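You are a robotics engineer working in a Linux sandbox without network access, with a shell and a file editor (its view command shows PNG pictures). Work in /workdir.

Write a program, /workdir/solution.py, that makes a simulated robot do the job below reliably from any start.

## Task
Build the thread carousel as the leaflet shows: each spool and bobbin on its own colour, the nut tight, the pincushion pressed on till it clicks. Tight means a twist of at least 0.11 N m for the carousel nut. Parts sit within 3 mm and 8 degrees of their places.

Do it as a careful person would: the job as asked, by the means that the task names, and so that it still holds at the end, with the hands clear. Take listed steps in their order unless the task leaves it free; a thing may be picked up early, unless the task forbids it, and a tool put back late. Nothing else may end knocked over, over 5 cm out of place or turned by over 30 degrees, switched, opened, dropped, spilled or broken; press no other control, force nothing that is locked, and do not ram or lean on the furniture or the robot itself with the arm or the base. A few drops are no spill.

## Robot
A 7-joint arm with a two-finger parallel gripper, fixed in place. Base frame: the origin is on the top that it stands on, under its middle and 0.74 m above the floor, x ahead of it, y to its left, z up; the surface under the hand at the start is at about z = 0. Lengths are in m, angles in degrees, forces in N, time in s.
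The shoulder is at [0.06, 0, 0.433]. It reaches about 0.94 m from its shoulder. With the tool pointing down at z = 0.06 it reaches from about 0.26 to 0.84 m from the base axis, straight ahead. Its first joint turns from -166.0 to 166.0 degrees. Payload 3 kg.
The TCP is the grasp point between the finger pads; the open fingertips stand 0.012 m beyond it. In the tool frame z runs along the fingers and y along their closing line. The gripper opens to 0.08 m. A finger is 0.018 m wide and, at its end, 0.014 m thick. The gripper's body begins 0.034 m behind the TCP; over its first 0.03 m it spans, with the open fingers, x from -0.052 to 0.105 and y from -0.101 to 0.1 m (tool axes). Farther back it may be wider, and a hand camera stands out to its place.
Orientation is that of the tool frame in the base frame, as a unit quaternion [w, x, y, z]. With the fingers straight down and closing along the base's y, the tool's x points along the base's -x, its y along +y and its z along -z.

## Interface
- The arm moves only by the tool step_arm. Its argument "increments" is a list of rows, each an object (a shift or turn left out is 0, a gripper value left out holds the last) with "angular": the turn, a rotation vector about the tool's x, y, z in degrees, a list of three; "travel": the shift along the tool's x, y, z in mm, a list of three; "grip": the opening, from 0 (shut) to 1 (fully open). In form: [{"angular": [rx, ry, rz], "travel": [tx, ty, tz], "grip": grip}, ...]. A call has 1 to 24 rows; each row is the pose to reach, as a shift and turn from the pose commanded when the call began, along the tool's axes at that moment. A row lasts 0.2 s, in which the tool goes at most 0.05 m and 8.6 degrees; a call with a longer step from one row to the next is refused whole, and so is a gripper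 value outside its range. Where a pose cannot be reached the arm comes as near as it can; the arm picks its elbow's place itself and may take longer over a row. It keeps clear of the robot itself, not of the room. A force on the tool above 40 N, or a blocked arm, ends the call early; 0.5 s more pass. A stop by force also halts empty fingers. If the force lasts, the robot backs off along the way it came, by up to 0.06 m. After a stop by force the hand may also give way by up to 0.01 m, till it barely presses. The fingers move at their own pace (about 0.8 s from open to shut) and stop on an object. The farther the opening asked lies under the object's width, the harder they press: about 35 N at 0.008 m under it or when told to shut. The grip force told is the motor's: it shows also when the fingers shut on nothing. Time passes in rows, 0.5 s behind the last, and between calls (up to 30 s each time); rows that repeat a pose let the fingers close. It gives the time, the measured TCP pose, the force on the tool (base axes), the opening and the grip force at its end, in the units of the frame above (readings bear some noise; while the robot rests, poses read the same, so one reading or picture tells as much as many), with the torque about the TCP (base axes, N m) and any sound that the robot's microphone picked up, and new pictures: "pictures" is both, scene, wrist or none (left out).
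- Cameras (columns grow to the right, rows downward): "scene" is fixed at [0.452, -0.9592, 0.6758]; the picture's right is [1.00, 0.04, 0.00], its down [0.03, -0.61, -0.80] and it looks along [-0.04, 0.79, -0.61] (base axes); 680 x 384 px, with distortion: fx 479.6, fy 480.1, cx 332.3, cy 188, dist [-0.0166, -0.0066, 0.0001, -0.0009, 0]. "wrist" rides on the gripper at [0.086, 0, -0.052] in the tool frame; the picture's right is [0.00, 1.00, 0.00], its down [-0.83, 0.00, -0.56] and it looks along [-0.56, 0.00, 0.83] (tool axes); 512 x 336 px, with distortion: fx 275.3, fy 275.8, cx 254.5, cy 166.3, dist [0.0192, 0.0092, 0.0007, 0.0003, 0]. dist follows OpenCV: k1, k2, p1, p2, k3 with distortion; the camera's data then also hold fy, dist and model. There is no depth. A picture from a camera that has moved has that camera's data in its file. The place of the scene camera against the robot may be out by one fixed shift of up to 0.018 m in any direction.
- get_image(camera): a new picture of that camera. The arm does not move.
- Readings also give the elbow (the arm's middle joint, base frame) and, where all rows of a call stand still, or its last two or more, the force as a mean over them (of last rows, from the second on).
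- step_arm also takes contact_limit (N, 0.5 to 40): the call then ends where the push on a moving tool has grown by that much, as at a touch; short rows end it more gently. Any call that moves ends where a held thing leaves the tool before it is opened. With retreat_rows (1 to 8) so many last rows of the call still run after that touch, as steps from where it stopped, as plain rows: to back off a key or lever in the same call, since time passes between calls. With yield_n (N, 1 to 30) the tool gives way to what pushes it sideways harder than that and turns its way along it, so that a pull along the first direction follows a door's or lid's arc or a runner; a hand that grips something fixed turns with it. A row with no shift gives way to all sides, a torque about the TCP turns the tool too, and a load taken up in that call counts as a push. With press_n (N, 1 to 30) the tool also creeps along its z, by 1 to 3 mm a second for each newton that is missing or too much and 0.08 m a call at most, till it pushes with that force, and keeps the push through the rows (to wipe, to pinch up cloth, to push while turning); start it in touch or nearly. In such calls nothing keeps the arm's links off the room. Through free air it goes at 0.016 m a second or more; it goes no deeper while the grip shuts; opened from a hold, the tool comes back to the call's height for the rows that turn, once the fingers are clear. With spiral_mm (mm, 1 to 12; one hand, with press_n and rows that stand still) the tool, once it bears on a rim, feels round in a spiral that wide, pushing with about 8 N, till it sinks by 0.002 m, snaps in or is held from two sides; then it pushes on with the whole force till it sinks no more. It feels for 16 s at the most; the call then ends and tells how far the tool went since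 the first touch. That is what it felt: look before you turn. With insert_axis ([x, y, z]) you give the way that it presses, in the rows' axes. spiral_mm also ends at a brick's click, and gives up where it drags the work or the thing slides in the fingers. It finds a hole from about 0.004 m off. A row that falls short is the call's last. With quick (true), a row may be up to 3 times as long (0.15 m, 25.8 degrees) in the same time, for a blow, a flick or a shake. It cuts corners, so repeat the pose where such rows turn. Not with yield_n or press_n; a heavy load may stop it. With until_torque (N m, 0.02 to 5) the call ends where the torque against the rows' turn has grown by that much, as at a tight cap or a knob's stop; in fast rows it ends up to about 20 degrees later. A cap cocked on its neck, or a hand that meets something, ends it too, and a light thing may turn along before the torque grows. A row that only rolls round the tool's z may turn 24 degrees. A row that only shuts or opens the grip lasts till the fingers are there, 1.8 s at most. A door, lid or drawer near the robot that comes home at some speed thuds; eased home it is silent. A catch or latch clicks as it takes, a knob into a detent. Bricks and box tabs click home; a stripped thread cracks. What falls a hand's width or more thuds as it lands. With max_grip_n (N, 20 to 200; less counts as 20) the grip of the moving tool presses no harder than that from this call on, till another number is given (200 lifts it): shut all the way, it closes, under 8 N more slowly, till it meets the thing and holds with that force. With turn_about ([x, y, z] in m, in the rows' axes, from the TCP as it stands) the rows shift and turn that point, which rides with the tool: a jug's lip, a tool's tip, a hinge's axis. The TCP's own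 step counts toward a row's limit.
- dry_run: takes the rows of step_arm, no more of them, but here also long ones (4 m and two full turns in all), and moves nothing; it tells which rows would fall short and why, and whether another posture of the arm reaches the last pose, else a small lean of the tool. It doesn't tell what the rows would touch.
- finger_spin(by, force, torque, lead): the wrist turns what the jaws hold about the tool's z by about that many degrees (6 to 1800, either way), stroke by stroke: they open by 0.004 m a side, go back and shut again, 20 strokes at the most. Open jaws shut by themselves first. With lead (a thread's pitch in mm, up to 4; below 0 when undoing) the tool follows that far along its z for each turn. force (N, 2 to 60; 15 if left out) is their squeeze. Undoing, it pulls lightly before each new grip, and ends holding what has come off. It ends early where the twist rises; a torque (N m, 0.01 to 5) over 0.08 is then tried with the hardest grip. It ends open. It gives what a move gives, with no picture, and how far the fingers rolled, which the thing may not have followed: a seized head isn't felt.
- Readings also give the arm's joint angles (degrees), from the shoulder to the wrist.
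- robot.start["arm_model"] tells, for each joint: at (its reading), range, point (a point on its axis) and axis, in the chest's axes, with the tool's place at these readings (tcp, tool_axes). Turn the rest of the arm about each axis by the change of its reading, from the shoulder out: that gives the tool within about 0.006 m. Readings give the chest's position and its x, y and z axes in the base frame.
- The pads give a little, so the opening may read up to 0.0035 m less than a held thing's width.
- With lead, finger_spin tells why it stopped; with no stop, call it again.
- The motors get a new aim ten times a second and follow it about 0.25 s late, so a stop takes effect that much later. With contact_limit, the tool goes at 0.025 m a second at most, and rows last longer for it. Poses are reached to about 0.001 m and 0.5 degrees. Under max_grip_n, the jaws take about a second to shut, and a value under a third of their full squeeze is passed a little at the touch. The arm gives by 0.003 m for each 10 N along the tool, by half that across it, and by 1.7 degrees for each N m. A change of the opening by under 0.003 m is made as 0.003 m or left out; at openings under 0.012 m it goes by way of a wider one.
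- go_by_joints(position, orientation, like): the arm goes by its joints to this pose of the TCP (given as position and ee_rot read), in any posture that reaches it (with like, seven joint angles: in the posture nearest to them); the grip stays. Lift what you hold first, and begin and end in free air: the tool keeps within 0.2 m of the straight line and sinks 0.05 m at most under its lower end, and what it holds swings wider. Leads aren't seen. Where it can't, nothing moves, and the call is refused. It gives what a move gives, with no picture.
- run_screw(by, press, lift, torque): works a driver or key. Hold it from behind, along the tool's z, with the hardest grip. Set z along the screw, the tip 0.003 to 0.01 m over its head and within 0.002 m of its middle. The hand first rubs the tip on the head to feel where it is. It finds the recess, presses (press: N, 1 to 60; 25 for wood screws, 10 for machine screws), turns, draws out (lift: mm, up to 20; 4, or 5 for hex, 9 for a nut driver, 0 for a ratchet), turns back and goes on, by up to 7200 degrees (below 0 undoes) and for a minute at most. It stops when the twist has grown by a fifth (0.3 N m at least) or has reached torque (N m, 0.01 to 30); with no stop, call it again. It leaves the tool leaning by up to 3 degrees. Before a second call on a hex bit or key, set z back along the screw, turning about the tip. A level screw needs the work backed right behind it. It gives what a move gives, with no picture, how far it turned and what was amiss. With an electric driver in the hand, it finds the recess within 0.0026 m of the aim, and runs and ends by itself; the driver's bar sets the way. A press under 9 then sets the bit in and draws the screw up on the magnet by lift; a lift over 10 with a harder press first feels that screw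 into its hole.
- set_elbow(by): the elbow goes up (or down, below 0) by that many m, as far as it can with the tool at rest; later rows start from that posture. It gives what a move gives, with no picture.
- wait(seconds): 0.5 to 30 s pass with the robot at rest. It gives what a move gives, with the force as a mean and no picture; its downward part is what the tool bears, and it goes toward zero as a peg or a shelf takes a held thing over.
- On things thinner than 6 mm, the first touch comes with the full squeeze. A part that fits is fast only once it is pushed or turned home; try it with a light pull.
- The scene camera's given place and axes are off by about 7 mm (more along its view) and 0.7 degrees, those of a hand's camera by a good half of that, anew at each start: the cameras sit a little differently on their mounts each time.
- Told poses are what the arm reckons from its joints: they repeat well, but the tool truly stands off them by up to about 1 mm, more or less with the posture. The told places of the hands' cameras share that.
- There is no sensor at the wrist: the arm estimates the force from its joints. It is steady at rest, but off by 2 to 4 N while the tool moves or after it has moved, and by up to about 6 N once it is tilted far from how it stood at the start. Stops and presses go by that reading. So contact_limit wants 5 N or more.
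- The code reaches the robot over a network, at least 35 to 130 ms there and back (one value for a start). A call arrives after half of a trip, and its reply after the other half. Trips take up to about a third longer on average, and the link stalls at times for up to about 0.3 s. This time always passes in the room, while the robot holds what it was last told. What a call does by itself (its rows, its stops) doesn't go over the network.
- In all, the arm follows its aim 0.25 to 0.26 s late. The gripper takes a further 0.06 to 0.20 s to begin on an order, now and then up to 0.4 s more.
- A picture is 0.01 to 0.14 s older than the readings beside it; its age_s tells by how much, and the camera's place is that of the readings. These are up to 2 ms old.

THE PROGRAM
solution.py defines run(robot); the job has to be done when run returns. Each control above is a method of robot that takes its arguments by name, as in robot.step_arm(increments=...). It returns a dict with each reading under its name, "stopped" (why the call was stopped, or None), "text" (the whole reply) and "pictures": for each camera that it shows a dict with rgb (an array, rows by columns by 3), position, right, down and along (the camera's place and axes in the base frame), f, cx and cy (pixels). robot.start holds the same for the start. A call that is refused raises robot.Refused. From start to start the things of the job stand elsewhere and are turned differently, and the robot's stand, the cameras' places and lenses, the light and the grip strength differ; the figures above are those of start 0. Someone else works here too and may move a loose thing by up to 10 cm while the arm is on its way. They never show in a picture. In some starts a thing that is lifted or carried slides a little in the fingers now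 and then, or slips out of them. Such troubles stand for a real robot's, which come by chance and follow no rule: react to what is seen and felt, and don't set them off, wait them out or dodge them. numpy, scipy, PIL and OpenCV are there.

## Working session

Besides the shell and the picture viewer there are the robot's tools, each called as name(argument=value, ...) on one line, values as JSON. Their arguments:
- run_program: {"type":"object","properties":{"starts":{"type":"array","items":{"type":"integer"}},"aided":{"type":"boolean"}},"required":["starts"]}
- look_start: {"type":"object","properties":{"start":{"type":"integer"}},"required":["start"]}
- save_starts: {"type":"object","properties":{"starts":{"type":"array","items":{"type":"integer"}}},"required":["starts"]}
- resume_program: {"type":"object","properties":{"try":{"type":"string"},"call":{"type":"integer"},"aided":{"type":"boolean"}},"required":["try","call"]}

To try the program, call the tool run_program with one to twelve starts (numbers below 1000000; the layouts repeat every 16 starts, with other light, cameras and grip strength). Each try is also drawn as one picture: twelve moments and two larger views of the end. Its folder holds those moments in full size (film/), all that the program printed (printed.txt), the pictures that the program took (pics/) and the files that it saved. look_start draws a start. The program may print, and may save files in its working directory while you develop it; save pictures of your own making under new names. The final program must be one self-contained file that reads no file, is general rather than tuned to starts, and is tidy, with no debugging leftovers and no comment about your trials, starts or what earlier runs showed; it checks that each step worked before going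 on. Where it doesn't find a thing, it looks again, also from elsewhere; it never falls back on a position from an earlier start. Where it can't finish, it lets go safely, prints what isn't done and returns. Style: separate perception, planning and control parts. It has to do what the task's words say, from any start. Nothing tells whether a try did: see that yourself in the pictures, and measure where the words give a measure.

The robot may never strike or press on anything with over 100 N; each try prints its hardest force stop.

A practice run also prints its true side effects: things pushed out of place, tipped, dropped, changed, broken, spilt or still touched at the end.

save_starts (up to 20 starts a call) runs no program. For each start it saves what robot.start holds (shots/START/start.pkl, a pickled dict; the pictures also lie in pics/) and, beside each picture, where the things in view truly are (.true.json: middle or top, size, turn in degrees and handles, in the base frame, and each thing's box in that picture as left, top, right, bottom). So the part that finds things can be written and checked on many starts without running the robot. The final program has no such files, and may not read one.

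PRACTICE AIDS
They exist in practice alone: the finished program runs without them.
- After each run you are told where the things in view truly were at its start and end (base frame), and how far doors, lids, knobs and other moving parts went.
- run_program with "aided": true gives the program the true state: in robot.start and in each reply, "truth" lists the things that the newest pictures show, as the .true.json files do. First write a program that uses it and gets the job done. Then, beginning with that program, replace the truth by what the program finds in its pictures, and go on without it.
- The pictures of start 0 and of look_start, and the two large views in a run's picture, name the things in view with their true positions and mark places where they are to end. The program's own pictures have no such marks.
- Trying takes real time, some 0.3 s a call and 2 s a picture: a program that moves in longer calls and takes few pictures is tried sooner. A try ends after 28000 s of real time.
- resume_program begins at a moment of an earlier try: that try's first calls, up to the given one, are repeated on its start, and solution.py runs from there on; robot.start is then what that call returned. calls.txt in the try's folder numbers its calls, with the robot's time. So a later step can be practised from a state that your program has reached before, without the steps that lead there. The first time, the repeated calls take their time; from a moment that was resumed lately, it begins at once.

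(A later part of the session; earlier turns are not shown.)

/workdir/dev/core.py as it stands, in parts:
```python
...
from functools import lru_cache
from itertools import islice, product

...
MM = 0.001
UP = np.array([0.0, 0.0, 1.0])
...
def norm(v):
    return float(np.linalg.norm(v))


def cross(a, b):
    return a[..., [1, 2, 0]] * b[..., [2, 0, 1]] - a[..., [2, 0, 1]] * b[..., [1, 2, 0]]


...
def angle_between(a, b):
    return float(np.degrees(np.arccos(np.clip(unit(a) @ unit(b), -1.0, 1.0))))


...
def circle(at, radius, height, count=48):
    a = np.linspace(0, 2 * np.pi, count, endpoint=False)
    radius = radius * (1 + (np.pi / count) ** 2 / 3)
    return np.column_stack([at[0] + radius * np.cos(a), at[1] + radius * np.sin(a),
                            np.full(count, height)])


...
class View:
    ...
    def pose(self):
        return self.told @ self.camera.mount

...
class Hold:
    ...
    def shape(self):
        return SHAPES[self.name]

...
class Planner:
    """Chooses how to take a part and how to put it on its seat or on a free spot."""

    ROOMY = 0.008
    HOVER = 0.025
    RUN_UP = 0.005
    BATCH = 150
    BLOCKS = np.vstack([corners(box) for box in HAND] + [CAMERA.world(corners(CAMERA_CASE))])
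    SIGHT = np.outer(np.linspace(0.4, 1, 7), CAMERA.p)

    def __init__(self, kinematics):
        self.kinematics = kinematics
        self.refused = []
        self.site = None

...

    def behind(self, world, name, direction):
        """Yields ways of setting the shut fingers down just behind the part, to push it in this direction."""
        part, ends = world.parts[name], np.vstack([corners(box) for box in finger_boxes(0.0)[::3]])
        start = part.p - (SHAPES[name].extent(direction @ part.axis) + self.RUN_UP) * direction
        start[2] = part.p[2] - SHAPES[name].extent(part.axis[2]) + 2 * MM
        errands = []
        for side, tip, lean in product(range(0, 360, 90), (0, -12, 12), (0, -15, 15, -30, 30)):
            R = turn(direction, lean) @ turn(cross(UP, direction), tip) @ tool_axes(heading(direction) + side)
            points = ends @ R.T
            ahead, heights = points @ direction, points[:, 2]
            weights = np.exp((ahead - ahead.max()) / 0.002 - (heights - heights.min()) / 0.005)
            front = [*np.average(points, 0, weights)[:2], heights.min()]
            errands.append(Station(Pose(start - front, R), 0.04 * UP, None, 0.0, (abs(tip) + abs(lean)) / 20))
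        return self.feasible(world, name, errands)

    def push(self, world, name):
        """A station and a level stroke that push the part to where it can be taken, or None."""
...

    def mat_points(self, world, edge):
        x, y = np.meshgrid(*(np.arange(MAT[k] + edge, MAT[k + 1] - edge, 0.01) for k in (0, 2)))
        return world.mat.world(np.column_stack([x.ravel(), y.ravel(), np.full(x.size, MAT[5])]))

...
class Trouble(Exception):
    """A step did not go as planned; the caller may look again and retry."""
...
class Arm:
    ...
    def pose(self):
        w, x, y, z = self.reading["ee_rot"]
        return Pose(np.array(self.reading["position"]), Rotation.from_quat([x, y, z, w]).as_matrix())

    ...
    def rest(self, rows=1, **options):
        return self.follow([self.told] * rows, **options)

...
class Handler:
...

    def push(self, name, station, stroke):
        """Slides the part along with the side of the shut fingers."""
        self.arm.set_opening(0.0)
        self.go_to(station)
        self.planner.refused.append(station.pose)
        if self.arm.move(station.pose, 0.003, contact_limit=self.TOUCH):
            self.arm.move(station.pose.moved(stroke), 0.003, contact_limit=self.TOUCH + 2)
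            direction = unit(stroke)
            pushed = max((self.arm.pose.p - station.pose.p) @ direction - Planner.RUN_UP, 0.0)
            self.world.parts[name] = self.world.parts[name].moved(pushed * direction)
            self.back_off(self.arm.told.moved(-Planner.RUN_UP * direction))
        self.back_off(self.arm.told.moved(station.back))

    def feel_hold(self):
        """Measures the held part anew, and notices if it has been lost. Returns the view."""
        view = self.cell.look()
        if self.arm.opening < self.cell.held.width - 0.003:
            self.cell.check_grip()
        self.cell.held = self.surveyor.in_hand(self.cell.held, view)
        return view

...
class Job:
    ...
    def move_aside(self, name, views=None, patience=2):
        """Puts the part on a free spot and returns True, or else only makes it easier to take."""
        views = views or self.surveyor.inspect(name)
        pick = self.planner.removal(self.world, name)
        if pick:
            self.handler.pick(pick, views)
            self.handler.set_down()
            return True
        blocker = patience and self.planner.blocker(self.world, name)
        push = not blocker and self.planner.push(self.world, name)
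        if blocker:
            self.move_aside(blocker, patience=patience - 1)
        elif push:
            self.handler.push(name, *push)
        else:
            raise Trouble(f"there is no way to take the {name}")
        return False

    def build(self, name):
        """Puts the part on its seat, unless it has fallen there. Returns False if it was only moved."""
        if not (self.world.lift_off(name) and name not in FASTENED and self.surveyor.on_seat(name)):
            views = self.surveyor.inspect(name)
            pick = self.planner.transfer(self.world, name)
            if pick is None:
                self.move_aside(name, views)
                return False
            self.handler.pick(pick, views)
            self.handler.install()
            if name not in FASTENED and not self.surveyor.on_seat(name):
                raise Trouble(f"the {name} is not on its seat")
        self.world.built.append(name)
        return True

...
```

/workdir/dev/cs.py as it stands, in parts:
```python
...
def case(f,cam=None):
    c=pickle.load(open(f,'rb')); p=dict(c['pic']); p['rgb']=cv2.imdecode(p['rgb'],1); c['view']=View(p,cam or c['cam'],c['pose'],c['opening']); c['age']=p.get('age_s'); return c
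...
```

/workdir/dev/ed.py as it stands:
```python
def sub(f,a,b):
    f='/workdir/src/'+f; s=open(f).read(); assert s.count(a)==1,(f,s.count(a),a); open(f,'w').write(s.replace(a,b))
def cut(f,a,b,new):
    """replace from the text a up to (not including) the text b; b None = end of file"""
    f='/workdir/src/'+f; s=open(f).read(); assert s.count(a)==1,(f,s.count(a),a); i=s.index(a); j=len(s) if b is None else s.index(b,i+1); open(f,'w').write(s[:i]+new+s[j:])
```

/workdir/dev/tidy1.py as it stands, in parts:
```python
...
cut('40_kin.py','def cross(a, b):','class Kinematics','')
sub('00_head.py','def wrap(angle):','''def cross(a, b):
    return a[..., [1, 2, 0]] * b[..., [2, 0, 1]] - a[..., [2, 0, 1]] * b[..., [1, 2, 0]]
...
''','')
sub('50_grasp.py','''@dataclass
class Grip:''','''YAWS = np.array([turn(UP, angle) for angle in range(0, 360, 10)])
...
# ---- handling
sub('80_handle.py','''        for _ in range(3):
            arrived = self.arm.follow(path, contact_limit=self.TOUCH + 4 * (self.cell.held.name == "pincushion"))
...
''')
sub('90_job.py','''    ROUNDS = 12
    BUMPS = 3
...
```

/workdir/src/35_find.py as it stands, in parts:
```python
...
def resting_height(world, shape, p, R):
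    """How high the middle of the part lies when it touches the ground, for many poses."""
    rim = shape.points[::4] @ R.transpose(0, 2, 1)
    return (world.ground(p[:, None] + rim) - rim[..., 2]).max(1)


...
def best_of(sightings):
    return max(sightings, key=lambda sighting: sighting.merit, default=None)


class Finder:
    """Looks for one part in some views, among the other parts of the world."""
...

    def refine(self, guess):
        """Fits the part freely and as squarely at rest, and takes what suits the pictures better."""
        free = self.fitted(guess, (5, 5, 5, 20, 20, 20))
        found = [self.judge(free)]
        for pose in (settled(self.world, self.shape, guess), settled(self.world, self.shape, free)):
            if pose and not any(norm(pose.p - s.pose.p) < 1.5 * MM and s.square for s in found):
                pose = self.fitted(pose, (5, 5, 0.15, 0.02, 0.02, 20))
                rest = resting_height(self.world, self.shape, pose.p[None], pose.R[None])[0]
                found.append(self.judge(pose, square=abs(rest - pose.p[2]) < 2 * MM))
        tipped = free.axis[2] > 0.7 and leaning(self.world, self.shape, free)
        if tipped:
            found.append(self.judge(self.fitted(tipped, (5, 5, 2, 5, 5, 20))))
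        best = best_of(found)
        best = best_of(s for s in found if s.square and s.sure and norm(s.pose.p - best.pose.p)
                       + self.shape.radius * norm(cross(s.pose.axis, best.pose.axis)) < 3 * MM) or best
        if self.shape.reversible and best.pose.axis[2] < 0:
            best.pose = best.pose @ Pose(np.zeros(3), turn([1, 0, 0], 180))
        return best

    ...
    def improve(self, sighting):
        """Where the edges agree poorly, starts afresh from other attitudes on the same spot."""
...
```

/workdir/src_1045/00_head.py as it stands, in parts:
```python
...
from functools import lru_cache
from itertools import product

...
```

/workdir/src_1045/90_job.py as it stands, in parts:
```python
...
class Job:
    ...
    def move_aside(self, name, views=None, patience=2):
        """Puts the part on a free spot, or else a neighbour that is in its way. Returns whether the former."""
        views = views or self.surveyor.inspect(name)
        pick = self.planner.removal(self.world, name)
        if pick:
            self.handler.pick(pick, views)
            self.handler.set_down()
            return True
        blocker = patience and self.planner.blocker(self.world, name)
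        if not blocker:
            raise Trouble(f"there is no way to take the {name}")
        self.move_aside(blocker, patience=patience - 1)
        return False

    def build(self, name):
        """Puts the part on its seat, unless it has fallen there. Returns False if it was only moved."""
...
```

```bash
cd /workdir/dev; python3 - <<'E'
from ed import *
cut('50_grasp.py','    def behind(self, world, name, direction):','    def mat_points(','')
sub('50_grasp.py','    RUN_UP = 0.005\n','')
cut('80_handle.py','    def push(self, name, station, stroke):','    def feel_hold(','')
cut('90_job.py','        push = not blocker and','    def build(','''        if not blocker:
            raise Trouble(f"there is no way to take the {name}")
        self.move_aside(blocker, patience=patience - 1)
        return False

''')
sub('00_head.py','from itertools import islice, product','from itertools import product')
E
grep -n islice ../src/*.py; ../build.sh; python3 -m pyflakes core.py 2>&1 | head; cd ..; cp dev/stub.py solution.py; cat dev/brief.sh; sed -n '/def move_aside/,/def build/p' src/90_job.py
```

```text
python3.13: No module named pyflakes
#!/bin/bash
# the unusual lines of a run's log
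for d in "$@"; do echo "--- $d"; grep -E '!!|#[0-9]+ (step_arm|go_by|finger)|aside|again|False|DONE|spin|press|stock|stand|None ' /workdir/runs/$d/log.txt | cut -c1-${W:-170}; done
    def move_aside(self, name, views=None, patience=2):
        """Puts the part on a free spot and returns True, or else only makes it easier to take."""
        views = views or self.surveyor.inspect(name)
        pick = self.planner.removal(self.world, name)
        if pick:
            self.handler.pick(pick, views)
            self.handler.set_down()
            return True
        blocker = patience and self.planner.blocker(self.world, name)
        if not blocker:
            raise Trouble(f"there is no way to take the {name}")
        self.move_aside(blocker, patience=patience - 1)
        return False

    def build(self, name):
```

run_program(starts=[5003,5010,5019,5007])

```text
start 5003: the program ran to its end; ended at 1410 s after 632 calls; force stops 0; side effects: none; picture: runs/046_start5003/film.png
truly, at the start (base frame, m): carousel foot middle [0.1, 0.309, 0.083], turned -83.0 degrees; bearing ring middle [0.244, 0.352, 0.012], turned -117.0 degrees; bearing ring middle [0.238, 0.503, 0.012], turned 175.0 degrees; large tier middle [0.318, 0.17, 0.039], turned -90.0 degrees; cotton spool middle [0.197, 0.559, 0.029], turned -134.0 degrees; cotton spool middle [0.258, 0.453, 0.029], turned 167.0 degrees; cotton spool middle [0.109, 0.441, 0.021], turned -107.0 degrees; cotton spool middle [0.09, 0.513, 0.014], turned -83.0 degrees; cotton spool middle [0.388, 0.641, 0.029], turned 16.0 degrees; cotton spool middle [0.305, 0.64, 0.029], turned 176.0 degrees; small tier middle [0.358, 0.445, 0.026], turned -90.0 degrees; machine bobbin middle [0.433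, 0.166, 0.01], turned 62.0 degrees; machine bobbin middle [0.44, 0.059, 0.01], turned 96.0 degrees; machine bobbin middle [0.234, 0.068, 0.014], turned 96.0 degrees; machine bobbin middle [0.259, 0.315, 0.014], turned -82.0 degrees; button dish middle [0.373, 0.325, 0.014], turned -90.0 degrees
truly, at the end (base frame, m): large tier middle [0.192, 0.377, 0.062], turned -91.0 degrees; cotton spool middle [0.246, 0.375, 0.06], turned -105.0 degrees; cotton spool middle [0.136, 0.378, 0.06], turned 77.0 degrees; cotton spool middle [0.165, 0.425, 0.06], turned 73.0 degrees; cotton spool middle [0.218, 0.329, 0.06], turned -15.0 degrees; cotton spool middle [0.22, 0.424, 0.06], turned -55.0 degrees; cotton spool middle [0.163, 0.329, 0.06], turned -86.0 degrees; small tier middle [0.192, 0.377, 0.119], turned -96.0 degrees; machine bobbin middle [0.195, 0.413, 0.115], turned -33.0 degrees; machine bobbin middle [0.156, 0.382, 0.115], turned 9.0 degrees; machine bobbin middle [0.227, 0.373, 0.115], turned 80.0 degrees; machine bobbin middle [0.188, 0.342, 0.115], turned -109.0 degrees; button dish middle [0.192, 0.377, 0.143], turned 109.0 degrees; carousel nut middle [0.192, 0.377, 0.166], turned 117.0 degrees; round pincushion middle [0.192, 0.377, 0.19], turned -133.0 degrees; carousel project board middle [0.273, 0.34, 0.012], turned -90.0 degrees

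start 5010: the program ran to its end; ended at 1395 s after 636 calls; force stops 0; side effects: none; picture: runs/046_start5010/film.png
truly, at the start (base frame, m): carousel foot middle [0.469, -0.182, 0.085], turned -45.0 degrees; bearing ring middle [0.542, -0.333, 0.012], turned 90.0 degrees; bearing ring middle [0.193, -0.036, 0.012], turned 144.0 degrees; large tier middle [0.635, -0.256, 0.039], turned -45.0 degrees; cotton spool middle [0.289, -0.236, 0.014], turned -37.0 degrees; cotton spool middle [0.407, -0.302, 0.029], turned 30.0 degrees; cotton spool middle [0.26, -0.139, 0.029], turned 113.0 degrees; cotton spool middle [0.372, -0.223, 0.029], turned 56.0 degrees; cotton spool middle [0.28, 0.048, 0.029], turned 54.0 degrees; cotton spool middle [0.369, 0.057, 0.029], turned 53.0 degrees; small tier middle [0.469, -0.033, 0.026], turned -45.0 degrees; machine bobbin middle [0.666, -0.122, 0.006], turned -31.0 degrees; machine bobbin middle [0.53, -0.317, 0.019], turned -153.0 degrees; machine bobbin middle [0.727, -0.356, 0.014], turned -140.0 degrees; machine bobbin middle [0.518, -0.282, 0.014], turned 132.0 degrees; button dish middle [0.564, -0.107, 0.014], turned -45.0 degrees
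truly, at the end (base frame, m): carousel foot middle [0.468, -0.182, 0.085], turned -47.0 degrees; large tier middle [0.468, -0.182, 0.063], turned -48.0 degrees; cotton spool middle [0.509, -0.145, 0.061], turned -88.0 degrees; cotton spool middle [0.427, -0.218, 0.061], turned 173.0 degrees; cotton spool middle [0.415, -0.164, 0.061], turned -85.0 degrees; cotton spool middle [0.52, -0.199, 0.061], turned -151.0 degrees; cotton spool middle [0.457, -0.127, 0.061], turned 147.0 degrees; cotton spool middle [0.479, -0.236, 0.061], turned 6.0 degrees; small tier middle [0.468, -0.182, 0.12], turned -48.0 degrees; machine bobbin middle [0.444, -0.156, 0.116], turned -100.0 degrees; machine bobbin middle [0.441, -0.206, 0.116], turned 6.0 degrees; machine bobbin middle [0.495, -0.158, 0.116], turned -9.0 degrees; machine bobbin middle [0.492, -0.209, 0.116], turned -158.0 degrees; button dish middle [0.468, -0.182, 0.144], turned -73.0 degrees; carousel nut middle [0.468, -0.182, 0.166], turned 94.0 degrees; round pincushion middle [0.468, -0.182, 0.191], turned -21.0 degrees

start 5019: the program ran to its end; ended at 1419 s after 645 calls; force stops 0; side effects: none; picture: runs/046_start5019/film.png
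truly, at the start (base frame, m): carousel foot middle [0.1, 0.309, 0.083], turned -83.0 degrees; bearing ring middle [0.244, 0.352, 0.012], turned -117.0 degrees; bearing ring middle [0.238, 0.503, 0.012], turned 175.0 degrees; large tier middle [0.318, 0.17, 0.039], turned -90.0 degrees; cotton spool middle [0.197, 0.559, 0.029], turned -134.0 degrees; cotton spool middle [0.258, 0.453, 0.029], turned 167.0 degrees; cotton spool middle [0.109, 0.441, 0.021], turned -107.0 degrees; cotton spool middle [0.09, 0.513, 0.014], turned -83.0 degrees; cotton spool middle [0.388, 0.641, 0.029], turned 16.0 degrees; cotton spool middle [0.305, 0.64, 0.029], turned 176.0 degrees; small tier middle [0.358, 0.445, 0.026], turned -90.0 degrees; machine bobbin middle [0.433, 0.166, 0.01], turned 62.0 degrees; machine bobbin middle [0.44, 0.059, 0.01], turned 96.0 degrees; machine bobbin middle [0.234, 0.068, 0.014], turned 96.0 degrees; machine bobbin middle [0.259, 0.315, 0.014], turned -82.0 degrees; button dish middle [0.373, 0.325, 0.014], turned -90.0 degrees
truly, at the end (base frame, m): carousel foot middle [0.196, 0.382, 0.085], turned -164.0 degrees; large tier middle [0.196, 0.381, 0.062], turned -90.0 degrees; cotton spool middle [0.25, 0.382, 0.06], turned 106.0 degrees; cotton spool middle [0.141, 0.382, 0.06], turned 147.0 degrees; cotton spool middle [0.168, 0.429, 0.06], turned 61.0 degrees; cotton spool middle [0.223, 0.334, 0.06], turned -16.0 degrees; cotton spool middle [0.223, 0.429, 0.06], turned 127.0 degrees; cotton spool middle [0.168, 0.334, 0.06], turned 98.0 degrees; small tier middle [0.196, 0.382, 0.119], turned -88.0 degrees; machine bobbin middle [0.194, 0.418, 0.115], turned -52.0 degrees; machine bobbin middle [0.16, 0.381, 0.115], turned -129.0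 degrees; machine bobbin middle [0.232, 0.383, 0.115], turned 88.0 degrees; machine bobbin middle [0.197, 0.346, 0.115], turned -90.0 degrees; button dish middle [0.196, 0.382, 0.143], turned -120.0 degrees; carousel nut middle [0.196, 0.382, 0.166], turned 80.0 degrees; round pincushion middle [0.196, 0.382, 0.19], turned -132.0 degrees

start 5007: the program ran to its end; ended at 1315 s after 580 calls; force stops 0; side effects: none; picture: runs/046_start5007/film.png
truly, at the start (base frame, m): carousel foot middle [0.452, 0.156, 0.085], turned 88.0 degrees; bearing ring middle [0.309, 0.2, 0.012], turned -100.0 degrees; bearing ring middle [0.553, 0.199, 0.012], turned 126.0 degrees; large tier middle [0.63, 0.318, 0.039], turned 0.0 degrees; cotton spool middle [0.267, 0.086, 0.014], turned -1.0 degrees; cotton spool middle [0.202, 0.104, 0.024], turned 92.0 degrees; cotton spool middle [0.253, 0.182, 0.029], turned 55.0 degrees; cotton spool middle [0.25, 0.248, 0.029], turned -60.0 degrees; cotton spool middle [0.217, 0.409, 0.029], turned 118.0 degrees; cotton spool middle [0.133, 0.353, 0.029], turned -73.0 degrees; small tier middle [0.355, 0.358, 0.026], turned 0.0 degrees; machine bobbin middle [0.516, 0.324, 0.014], turned 48.0 degrees; machine bobbin middle [0.804, 0.283, 0.014], turned -145.0 degrees; machine bobbin middle [0.686, 0.196, 0.014], turned -120.0 degrees; machine bobbin middle [0.743, 0.297, 0.014], turned 31.0 degrees; button dish middle [0.475, 0.373, 0.014], turned 0.0 degrees
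truly, at the end (base frame, m): carousel foot middle [0.459, 0.191, 0.085], turned -37.0 degrees; large tier middle [0.46, 0.191, 0.062], turned -7.0 degrees; cotton spool middle [0.466, 0.246, 0.06], turned 44.0 degrees; cotton spool middle [0.453, 0.136, 0.06], turned -76.0 degrees; cotton spool middle [0.41, 0.169, 0.06], turned -122.0 degrees; cotton spool middle [0.51, 0.213, 0.06], turned -66.0 degrees; cotton spool middle [0.416, 0.224, 0.06], turned 71.0 degrees; cotton spool middle [0.504, 0.158, 0.06], turned 80.0 degrees; small tier middle [0.459, 0.191, 0.119], turned -10.0 degrees; machine bobbin middle [0.424, 0.197, 0.115], turned 130.0 degrees; machine bobbin middle [0.454, 0.156, 0.115], turned -76.0 degrees; machine bobbin middle [0.466, 0.226, 0.115], turned -159.0 degrees; machine bobbin middle [0.494, 0.185, 0.115], turned -88.0 degrees; button dish middle [0.459, 0.191, 0.143], turned -116.0 degrees; carousel nut middle [0.459, 0.191, 0.166], turned -90.0 degrees; round pincushion middle [0.459, 0.191, 0.19], turned 151.0 degrees
```

```bash
cd /workdir; W=150 dev/brief.sh 046_start5003 046_start5010 046_start5019 046_start5007 | grep -vE ' spin | press|finger_spin|stock|stand|heard: (snap)|DONE'
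```

```text
--- 046_start5003
  89 == aside first ring #33
 114 == aside foot #56
 155 == aside first ring #79
 272 !! first ring: there is no way to take the first ring
 287    #90 step_arm stopped: stopped in row 6: the held thing left the tool; the commanded pose is now the measured one heard: None F [0.4, -1.7, -1.
 287 !! first ring: the first ring slipped out of the fingers
 306    #113 step_arm stopped:  heard: thud F [0.8, -0.5, -0.3] 
 642 !! red bobbin: go_by_joints was refused: it found no way there; nothing moved
--- 046_start5010
 101 == aside second ring #36
 128 == aside red bobbin #40
 150 == aside second ring #60
 192 !! first ring: go_by_joints was refused: it found no way there; nothing moved
 227    #119 step_arm stopped:  heard: thud F [-2.0, 1.2, -0.3] 
 655 == aside nut #533
 686 == aside nut #552
--- 046_start5019
 100 == aside second ring #33
 123 == aside foot #56
 188    #99 step_arm stopped:  heard: thud F [1.5, 2.2, -0.6] 
 219    #121 go_by_joints stopped: the held thing left the tool; the commanded pose is now the measured one heard: None F [1.8, 2.3, 0.2] 
 220 !! large tier: the large tier slipped out of the fingers
 439 == aside second ring #341
 479 !! second ring: there is no way to take the second ring
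 574 !! red bobbin: go_by_joints was refused: it found no way there; nothing moved
--- 046_start5007
  91 == aside foot #33
 115 == aside red spool #52
 177    #99 step_arm stopped:  heard: thud F [0.2, -0.7, -0.5] 
 541  confirm None None #431
 541 !! green bobbin: the green bobbin has moved
```

View /workdir/runs/046_start5003/film.png

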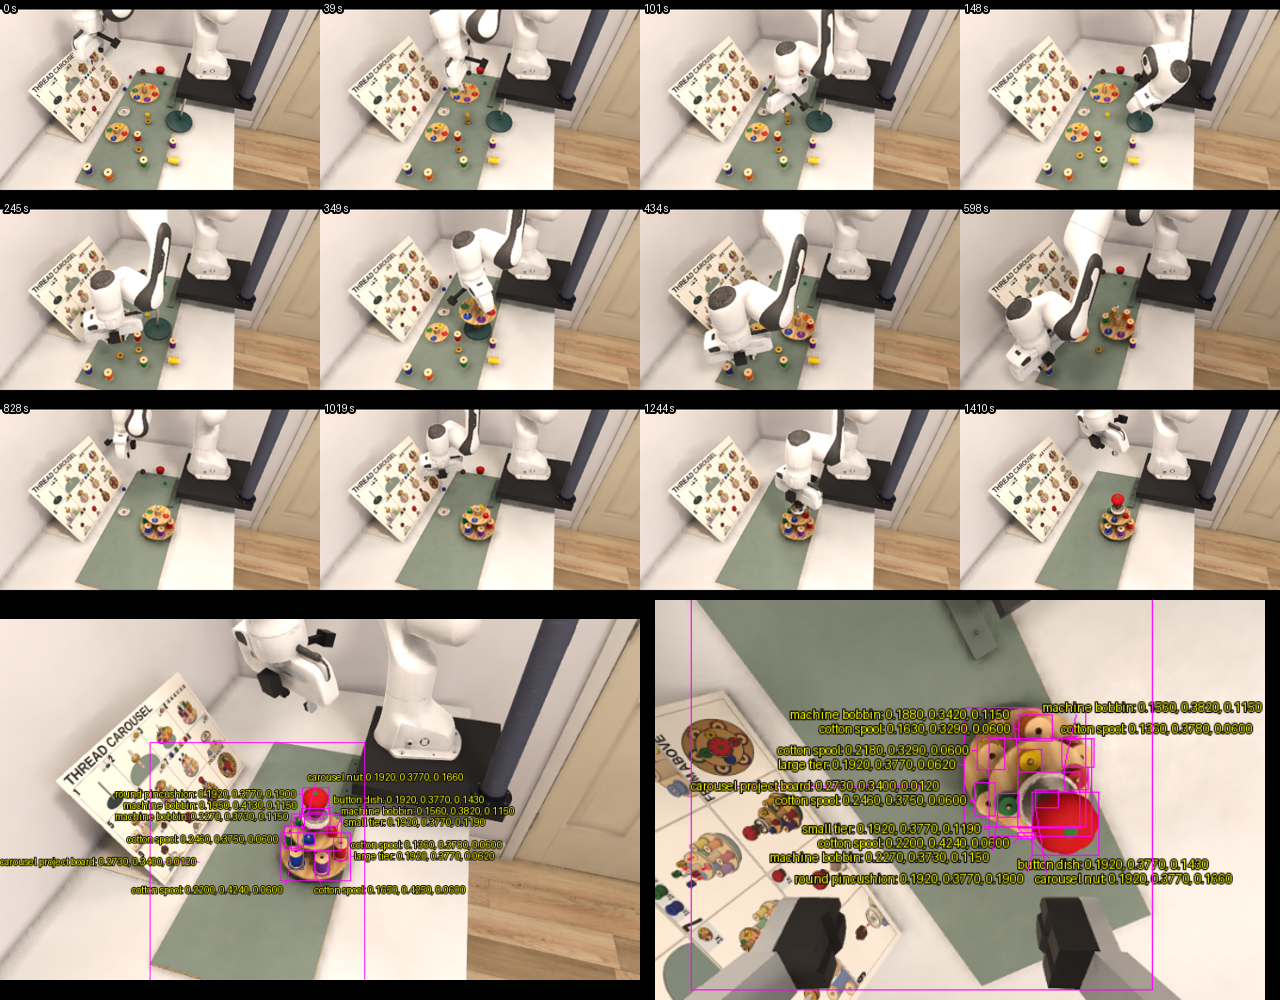

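```bash
cd /workdir; sed -n 1,40p runs/046_start5003/log.txt | cut -c1-170; echo; grep -n "== second ring" -A12 runs/046_start5019/log.txt | cut -c1-170 | head -40; echo; sed -n 1,26p runs/046_start5010/log.txt | cut -c1-170; grep -n "== nut" -A14 runs/046_start5010/log.txt | cut -c1-170 | head -40
```

```text
  82 stock #29 mount [5.2 1.8 4.3]
  82 == stand #29
  89  inspect foot [ 99.3 308.6  82.9] tilt 6 err -
  89 == aside first ring #33
  94  inspect first ring [243.4 351.7  11.9] tilt 0 err -
  94  pick psi 0  c0.0(y71 p0 r0 o43)
 100  confirm [-0.  -0.3 -0.1] - #41
 108  in hand [0.5 0.1 9.9] told [ 0.2 -0.1  0.3] d [0. 0. 0.] psi 0.3 y 0.0 p0.96 e0.75 s2.0 o28.6 err - #49
 109  let go at [299.7 548.   12.1] F [-1.0, 1.6, 1.6] #50
 110 == stand #52
 114  inspect foot [ 99.5 308.4  82.5] tilt 6 err -
 114 == aside foot #56
 114  pick psi 23  c0.5(y140 p28 r0 o23)
 117  confirm [-0.   0.3  0.3] - #60
 126  in hand [-21.2  -0.3  49.6] told [ 0.2  0.  -0.1] d [-0.8  0.8  1.8] psi 25.7 y 0.2 p0.58 e0.63 s1.1 o9.8 err - #68
 128  let go at [191.5 377.1  85.6] F [2.2, 0.2, -7.5] #69
 131 == stand #71
 133  inspect foot [191.1 376.7  85. ] tilt 0 err -
 146 == first ring #75
 151  inspect first ring [300.  548.4   9.5] tilt 4 err -
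 155 == aside first ring #79
 272 !! first ring: there is no way to take the first ring
 272 == first ring #79
 280  inspect first ring [299.6 547.8  11.9] tilt 0 err -
 281  pick psi -0  c0.0(y31 p0 r0 o43)
 283  confirm [ 0.5  0.4 -1.9] - #87
 287    #90 step_arm stopped: stopped in row 6: the held thing left the tool; the commanded pose is now the measured one heard: None F [0.4, -1.7, -1.4] 
 287 !! first ring: the first ring slipped out of the fingers
 287 == first ring #91
 290  inspect first ring [299.8 547.   11.9] tilt 0 err -
 291  pick psi 0  c0.0(y37 p0 r0 o43)
 293  confirm [-0.4  0.  -0.1] - #99
 297  thread c0.9(y-12 p-0 r-0 o37) #103
 300  in hand [ 0.2  0.1 10.3] told [-0.1 -0.2  0.1] d [0. 0. 0.] psi -0.0 y -0.0 p0.93 e0.73 s2.1 o28.6 err - #108
 300  carrier True p0.78 e0.79 s1.1 yaw -77.1 err -
 302  in hand [ 0.2  0.1 10.3] told [-0.  -0.3 -0. ] d [0. 0. 0.] psi -0.0 y -0.0 p0.95 e0.73 s2.1 o28.6 err - #110
 302  carrier True p0.83 e0.81 s1.1 yaw -78.9 err -
 306  lower (0, 0) end 98.0 got 98.2 rise 138.0  #112
 306  let go at [190.8 376.8 126. ] F [0.7, -0.6, -0.7] #112
 306    #113 step_arm stopped:  heard: thud F [0.8, -0.5, -0.3] 

130: 432 == second ring #337
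131- 436  inspect second ring [303.3 548.7   9.6] tilt 5 err -
132- 439 == aside second ring #341
133- 479 !! second ring: there is no way to take the second ring
134: 479 == second ring #341
135- 489  inspect second ring [302.8 548.6  11.9] tilt 0 err -
136- 490  pick psi -0  c0.0(y126 p0 r0 o43)
137- 493  confirm [ 0.6 -0.8 -0.3] - #349
138- 498  thread c1.2(y76 p0 r-0 o37) #353
139- 503  in hand [ 0.3  0.3 10.8] told [-0.3  0.1 -0.3] d [0. 0. 0.] psi 0.1 y -0.0 p0.91 e0.62 s2.1 o28.9 err - #358
140- 503  carrier True p0.63 e0.87 s1.5 yaw -179.8 err -
141- 505  in hand [ 0.3  0.3 10.8] told [-0.4  0.2  0.1] d [0. 0. 0.] psi 0.1 y -0.0 p0.93 e0.63 s2.1 o28.9 err - #360
142- 505  carrier True p0.67 e0.85 s1.5 yaw -179.8 err -
143- 511  lower (0, 0) end 26.0 got 26.1 rise 68.0  #362
144- 511  let go at [195.6 381.1 124. ] F [0.8, 1.0, 1.8] #362
145- 515  carrier True p0.64 e0.86 s3.1 yaw -179.8 err -
146- 515  seated True p0.82 e0.68 s4.5 off [ 0.1  0.3 -2.3] err - #368

  87 stock #32 mount [-3.6 -3.5 -5.3]
  87 == stand #32
  93  inspect foot [ 468.4 -181.    85. ] tilt 0 err -
 101 == aside second ring #36
 105  inspect second ring [ 542.4 -332.2   12. ] tilt 0 err -
 128 == aside red bobbin #40
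 134  inspect red bobbin [ 529.7 -316.1   19.5] tilt 38 err -
 136  pick psi 38  c4.5(y-52 p0 r0 o28)
 138  confirm [-0.1  0.1 -0.5] - #48
 148  in hand [-1.8 -0.1 10.9] told [ 0.3 -0.1  0.1] d [0. 0. 0.] psi 37.8 y 0.0 p0.97 e0.78 s2.5 o19.4 err - #57
 150  let go at [361.  -24.8  14.3] F [-2.2, 0.1, 0.6] #58
 150 == aside second ring #60
 155  inspect second ring [ 542.4 -332.3   12. ] tilt 0 err -
 156  pick psi -0  c0.7(y43 p0 r0 o43)
 158  confirm [-0.1 -0.  -0. ] - #69
 170  in hand [-0.2 -0.1  9.9] told [ 0.2 -0.5 -0.2] d [0. 0. 0.] psi 0.1 y 0.0 p0.81 e0.67 s2.0 o28.4 err - #77
 172  let go at [ 636.9 -377.7   12.4] F [-0.4, 0.1, -0.1] #78
 178 == first ring #80
 183  inspect first ring [193.  -35.9  12. ] tilt 0 err -
 188  pick psi -20  c2.0(y-179 p-20 r0 o43)
 191    REFUSED after #88 from [13.8, 8.4, -15.6, 166.9, -51.1, 33.5, -66.4] [0.2943, -0.0502, 0.1378] to [   4.9   36.8  -29.6  166.8  -84.    -9.4 -121.4] [ 0.192 -0.03
 192    REFUSED after #89 from [7.8, 22.3, -21.3, 166.8, -68.3, 12.7, -93.9] [0.2588, -0.0537, 0.084] to [   4.9   36.8  -29.6  166.8  -84.    -9.4 -121.4] [ 0.192 -0.036
 192    REFUSED after #90 from [4.7, 29.2, -24.1, 166.8, -76.0, 2.7, -108.2] [0.2275, -0.0464, 0.0674] to [   4.9   36.8  -29.6  166.8  -84.    -9.4 -121.4] [ 0.192 -0.03
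 192 !! first ring: go_by_joints was refused: it found no way there; nothing moved
 192 == first ring #90
 202  inspect first ring [229.1   8.5  12.1] tilt 0 err -
224: 651 == nut #528
225- 655  inspect nut [ 810.9 -240.7   15.1] tilt 90 err -
226- 655 == aside nut #533
227- 658  pick psi -10 ends c7.4(y-48 p-10 r0 o43)
228- 661  confirm [-0.1  0.1 -0. ] - #537
229- 676  in hand [ 2.4 -0.2  9. ] told [0.2 0.1 0.1] d [0. 0. 0.] psi 107.7 y 57.3 p0.86 e0.52 s1.4 o29.5 err - #545
230- 679  let go at [ 601.4 -314.2   23.4] F [-0.2, 0.5, 1.1] #546
231: 682 == nut #548
232- 686  inspect nut [ 605.4 -318.1   23.1] tilt 90 err -
233- 686 == aside nut #552
234- 686  pick psi 62  c1.8(y51 p-28 r0 o43)
235- 688  confirm [0.1 0.1 0.1] - #556
236- 700  in hand [-4.9 -0.3  6.8] told [ 0.5  0.1 -0.2] d [-0.9 -0.1  0.6] psi 61.9 y -0.1 p0.81 e0.54 s1.5 o28.4 err - #565
237- 704  let go at [ 601.4 -314.4   23.8] F [-1.4, 2.0, 6.5] #566
238: 707 == nut #568
239- 710  inspect nut [ 602.  -312.9   23. ] tilt 0 err -
240- 711  pick psi 0  c0.0(y-54 p0 r0 o43)
241- 714  confirm [-0. -0.  0.] - #576
242- 718  thread c0.2(y-40 p0 r-0 o37) #580
243- 722  in hand [-0.1 -0.2  3.6] told [-0.2  0.1 -0.7] d [0. 0. 0.] psi 0.2 y -0.0 p0.90 e0.59 s1.8 o28.8 err - #585
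244- 722  carrier True p0.93 e0.85 s1.1 yaw -136.5 err -
245- 725  in hand [-0.1 -0.2  3.6] told [ 0.1  0.6 -0.4] d [0. 0. 0.] psi 0.2 y -0.0 p0.87 e0.52 s1.8 o28.8 err - #587
246- 725  carrier True p0.81 e0.82 s1.1 yaw -136.4 err -
247- 728  lower (0, 4) end 7.2 got 12.2 rise 11.2 STOP #588
248- 731  in hand [-0.1 -0.2  3.6] told [ 0.4 -0.2  0.3] d [0. 0. 0.] psi 0.2 y -0.0 p0.88 e0.57 s1.8 o28.6 err - #590
249- 731  carrier True p0.90 e0.82 s1.1 yaw -136.4 err -
250- 734  in hand [-0.1 -0.2  3.6] told [ 0.6 -0.5  0.2] d [0. 0. 0.] psi 0.2 y -0.0 p0.89 e0.51 s1.8 o28.6 err - #592
251- 734  carrier True p0.87 e0.85 s1.1 yaw -136.5 err -
252- 740  lower (0, 0) end 0.0 got 7.8 rise 11.2 STOP #593
```

```bash
cd /workdir; for d in runs/0{29,31,37,44,46}_*; do n=$(grep -c '!!' $d/log.txt); [ $n -gt 0 ] && echo "$(basename $d): $(grep '!!' $d/log.txt | sed -E 's/^ *[0-9]+ !! //; s/go_by_joints was refused.*/REFUSED/; s/: the .* (has moved|slipped).*/ \1/' | sort | uniq -c | awk '{$1=$1; printf "%s; ",$0}' | cut -c1-200)"; done; cat src/40_kin.py | sed -n 1,99p | grep -n "LIMIT\|margin\|def \|range" | head -30
```

```text
031_start2000: 1 large tier slipped; 1 orange spool has moved; 
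031_start2001: 2 yellow spool: REFUSED; 2 yellow spool: there is no place for the yellow spool; 
031_start2002: 1 first ring: REFUSED; 1 pincushion slipped; 1 purple spool slipped; 1 second ring slipped; 
031_start2003: 1 blue bobbin: REFUSED; 
031_start2004: 1 Not done: foot, first ring, large tier, red spool, orange spool, yellow spool, green spool, blue spool, purple spool, second ring, small tier, red bobbin, yellow bobbin, green bobbin, blue bobbin, d
031_start2007: 1 dish slipped; 1 large tier slipped; 1 orange spool slipped; 
037_start2004: 1 blue spool slipped; 
037_start2008: 1 green bobbin: there is no way to take the green bobbin; 
037_start2009: 1 Not done: green bobbin, blue bobbin, dish, nut, pincushion; 1 Stopped: no attempt at the green bobbin succeeded.; 1 first ring: no free way for the arm; 12 green bobbin: there is no way to take the 
037_start2011: 1 foot has moved; 
037_start2015: 1 green spool has moved; 1 nut slipped; 1 nut: the nut did not run down its thread; 1 yellow bobbin: the fingers did not close on the yellow bobbin; 1 yellow spool slipped; 
044_start4000: 1 yellow spool slipped; 
044_start4002: 1 large tier has moved; 1 second ring: REFUSED; 
044_start4007: 1 blue bobbin slipped; 1 second ring slipped; 
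044_start4011: 1 Not done: large tier, red spool, orange spool, yellow spool, green spool, blue spool, purple spool, second ring, small tier, red bobbin, yellow bobbin, green bobbin, blue bobbin, dish, nut, pincushi
044_start4012: 1 pincushion slipped; 
044_start4013: 1 large tier has moved; 
044_start4014: 1 orange spool slipped; 
046_start5003: 1 first ring slipped; 1 first ring: there is no way to take the first ring; 1 red bobbin: REFUSED; 
046_start5007: 1 green bobbin has moved; 
046_start5010: 1 first ring: REFUSED; 
046_start5019: 1 large tier slipped; 1 red bobbin: REFUSED; 1 second ring: there is no way to take the second ring; 
10:    LIMIT_MARGIN = np.radians([8, 5, 8, 4, 8, 5, 8])
12:    def __init__(self, start):
16:        self.low, self.high = np.radians(model["range"]).T + np.outer([1, -1], self.LIMIT_MARGIN)
22:    def forward(self, q):
29:        for j in range(7):
35:    def converge(self, q, p, R, liked=None, steps=30):
39:        for step in range(steps + 1):
61:    def solve(self, poses):
78:    def follow(self, q, poses):
89:    def links(self, q):grep: runs/029_start2005/log.txt: No such file or directory
bash: [: -gt: unary operator expected
grep: runs/029_start2007/log.txt: No such file or directory
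bash: [: -gt: unary operator expected
grep: runs/029_start2012/log.txt: No such file or directory
bash: [: -gt: unary operator expected
```

```bash
cd /workdir/dev; export OMP_NUM_THREADS=1 OPENBLAS_NUM_THREADS=1; python3 - <<'E'
from ed import *
sub('35_find.py','''        best = best_of(s for s in found if s.square and s.sure and norm(s.pose.p - best.pose.p)
                       + self.shape.radius * norm(cross(s.pose.axis, best.pose.axis)) < 3 * MM) or best
''','''        alike = [s for s in found if s.square and s.sure and self.apart(s.pose, best.pose) < 3 * MM]
        best = best_of(alike) or best
''')
sub('35_find.py','''    def refine(self, guess):''','''    def apart(self, square, pose):
        """How far a pose, once lifted out of the ground, is from one that is squarely at rest."""
        around = pose.p + circle((0, 0), 0.003, 0.0, 6)
        lowest = resting_height(self.world, self.shape, around, np.tile(pose.R, (6, 1, 1))).min()
        lifted = np.array([*pose.p[:2], max(pose.p[2], min(lowest, square.p[2]))])
        return norm(lifted - square.p) + self.shape.radius * norm(cross(square.axis, pose.axis))

    def refine(self, guess):''')
E
../build.sh; cat cs.py; cat > /tmp/r.py <<'E'
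import sys; sys.path.insert(0,'/workdir/dev')
from cs import *
import glob,os
for run,name,n in (('046_start5003','first ring',79),('046_start5019','second ring',341),('044_start4002','second ring',324)):
    fs=[f for f in sorted(glob.glob(f'/workdir/runs/{run}/cases/*.pkl')) if int(os.path.basename(f)[:4])<=n][-2:]
    cs=[case(f) for f in fs]; W=cs[-1]['world']; f=Finder(W,name,[c['view'] for c in cs]); s=f.improve(f.refine(W.parts[name]))
    print(run,(1e3*s.pose.p).round(1),angle_between(s.pose.axis,UP),s.paint,s.edges,s.square)
E
python3 /tmp/r.py
```

```text
from sv import *
def case(f,cam=None):
    c=pickle.load(open(f,'rb')); p=dict(c['pic']); p['rgb']=cv2.imdecode(p['rgb'],1); c['view']=View(p,cam or c['cam'],c['pose'],c['opening']); c['age']=p.get('age_s'); return c
def cases(run,cam=None): return [case(f,cam) for f in sorted(glob.glob(f'/workdir/runs/{run}/cases/*.pkl'))]
046_start5003 [300.5 548.   11.9] 0.00011973547597483735 0.8371461980034813 0.5315189552820735 True
046_start5019 [302.8 548.6  11.9] 0.000145081240970532 0.9421326047472768 0.5651052845640641 True
044_start4002 [193.3 -35.9  12. ] 0.00012136205438736316 0.6598342003629091 0.6729613827595765 True
```

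```bash
cd /workdir; ls runs/046_start5003 | grep -v state_ | head -20; ls runs/046_start5003/film | head -30; awk 'length>110' src/*.py
```

```text
calls.txt
cases
film
film.png
log.txt
pics
printed.txt
solution.py
00_0s.png
01_39s.png
02_101s.png
03_148s.png
04_245s.png
05_349s.png
06_434s.png
07_598s.png
08_828s.png
09_1019s.png
10_1244s.png
11_1410s.png
```

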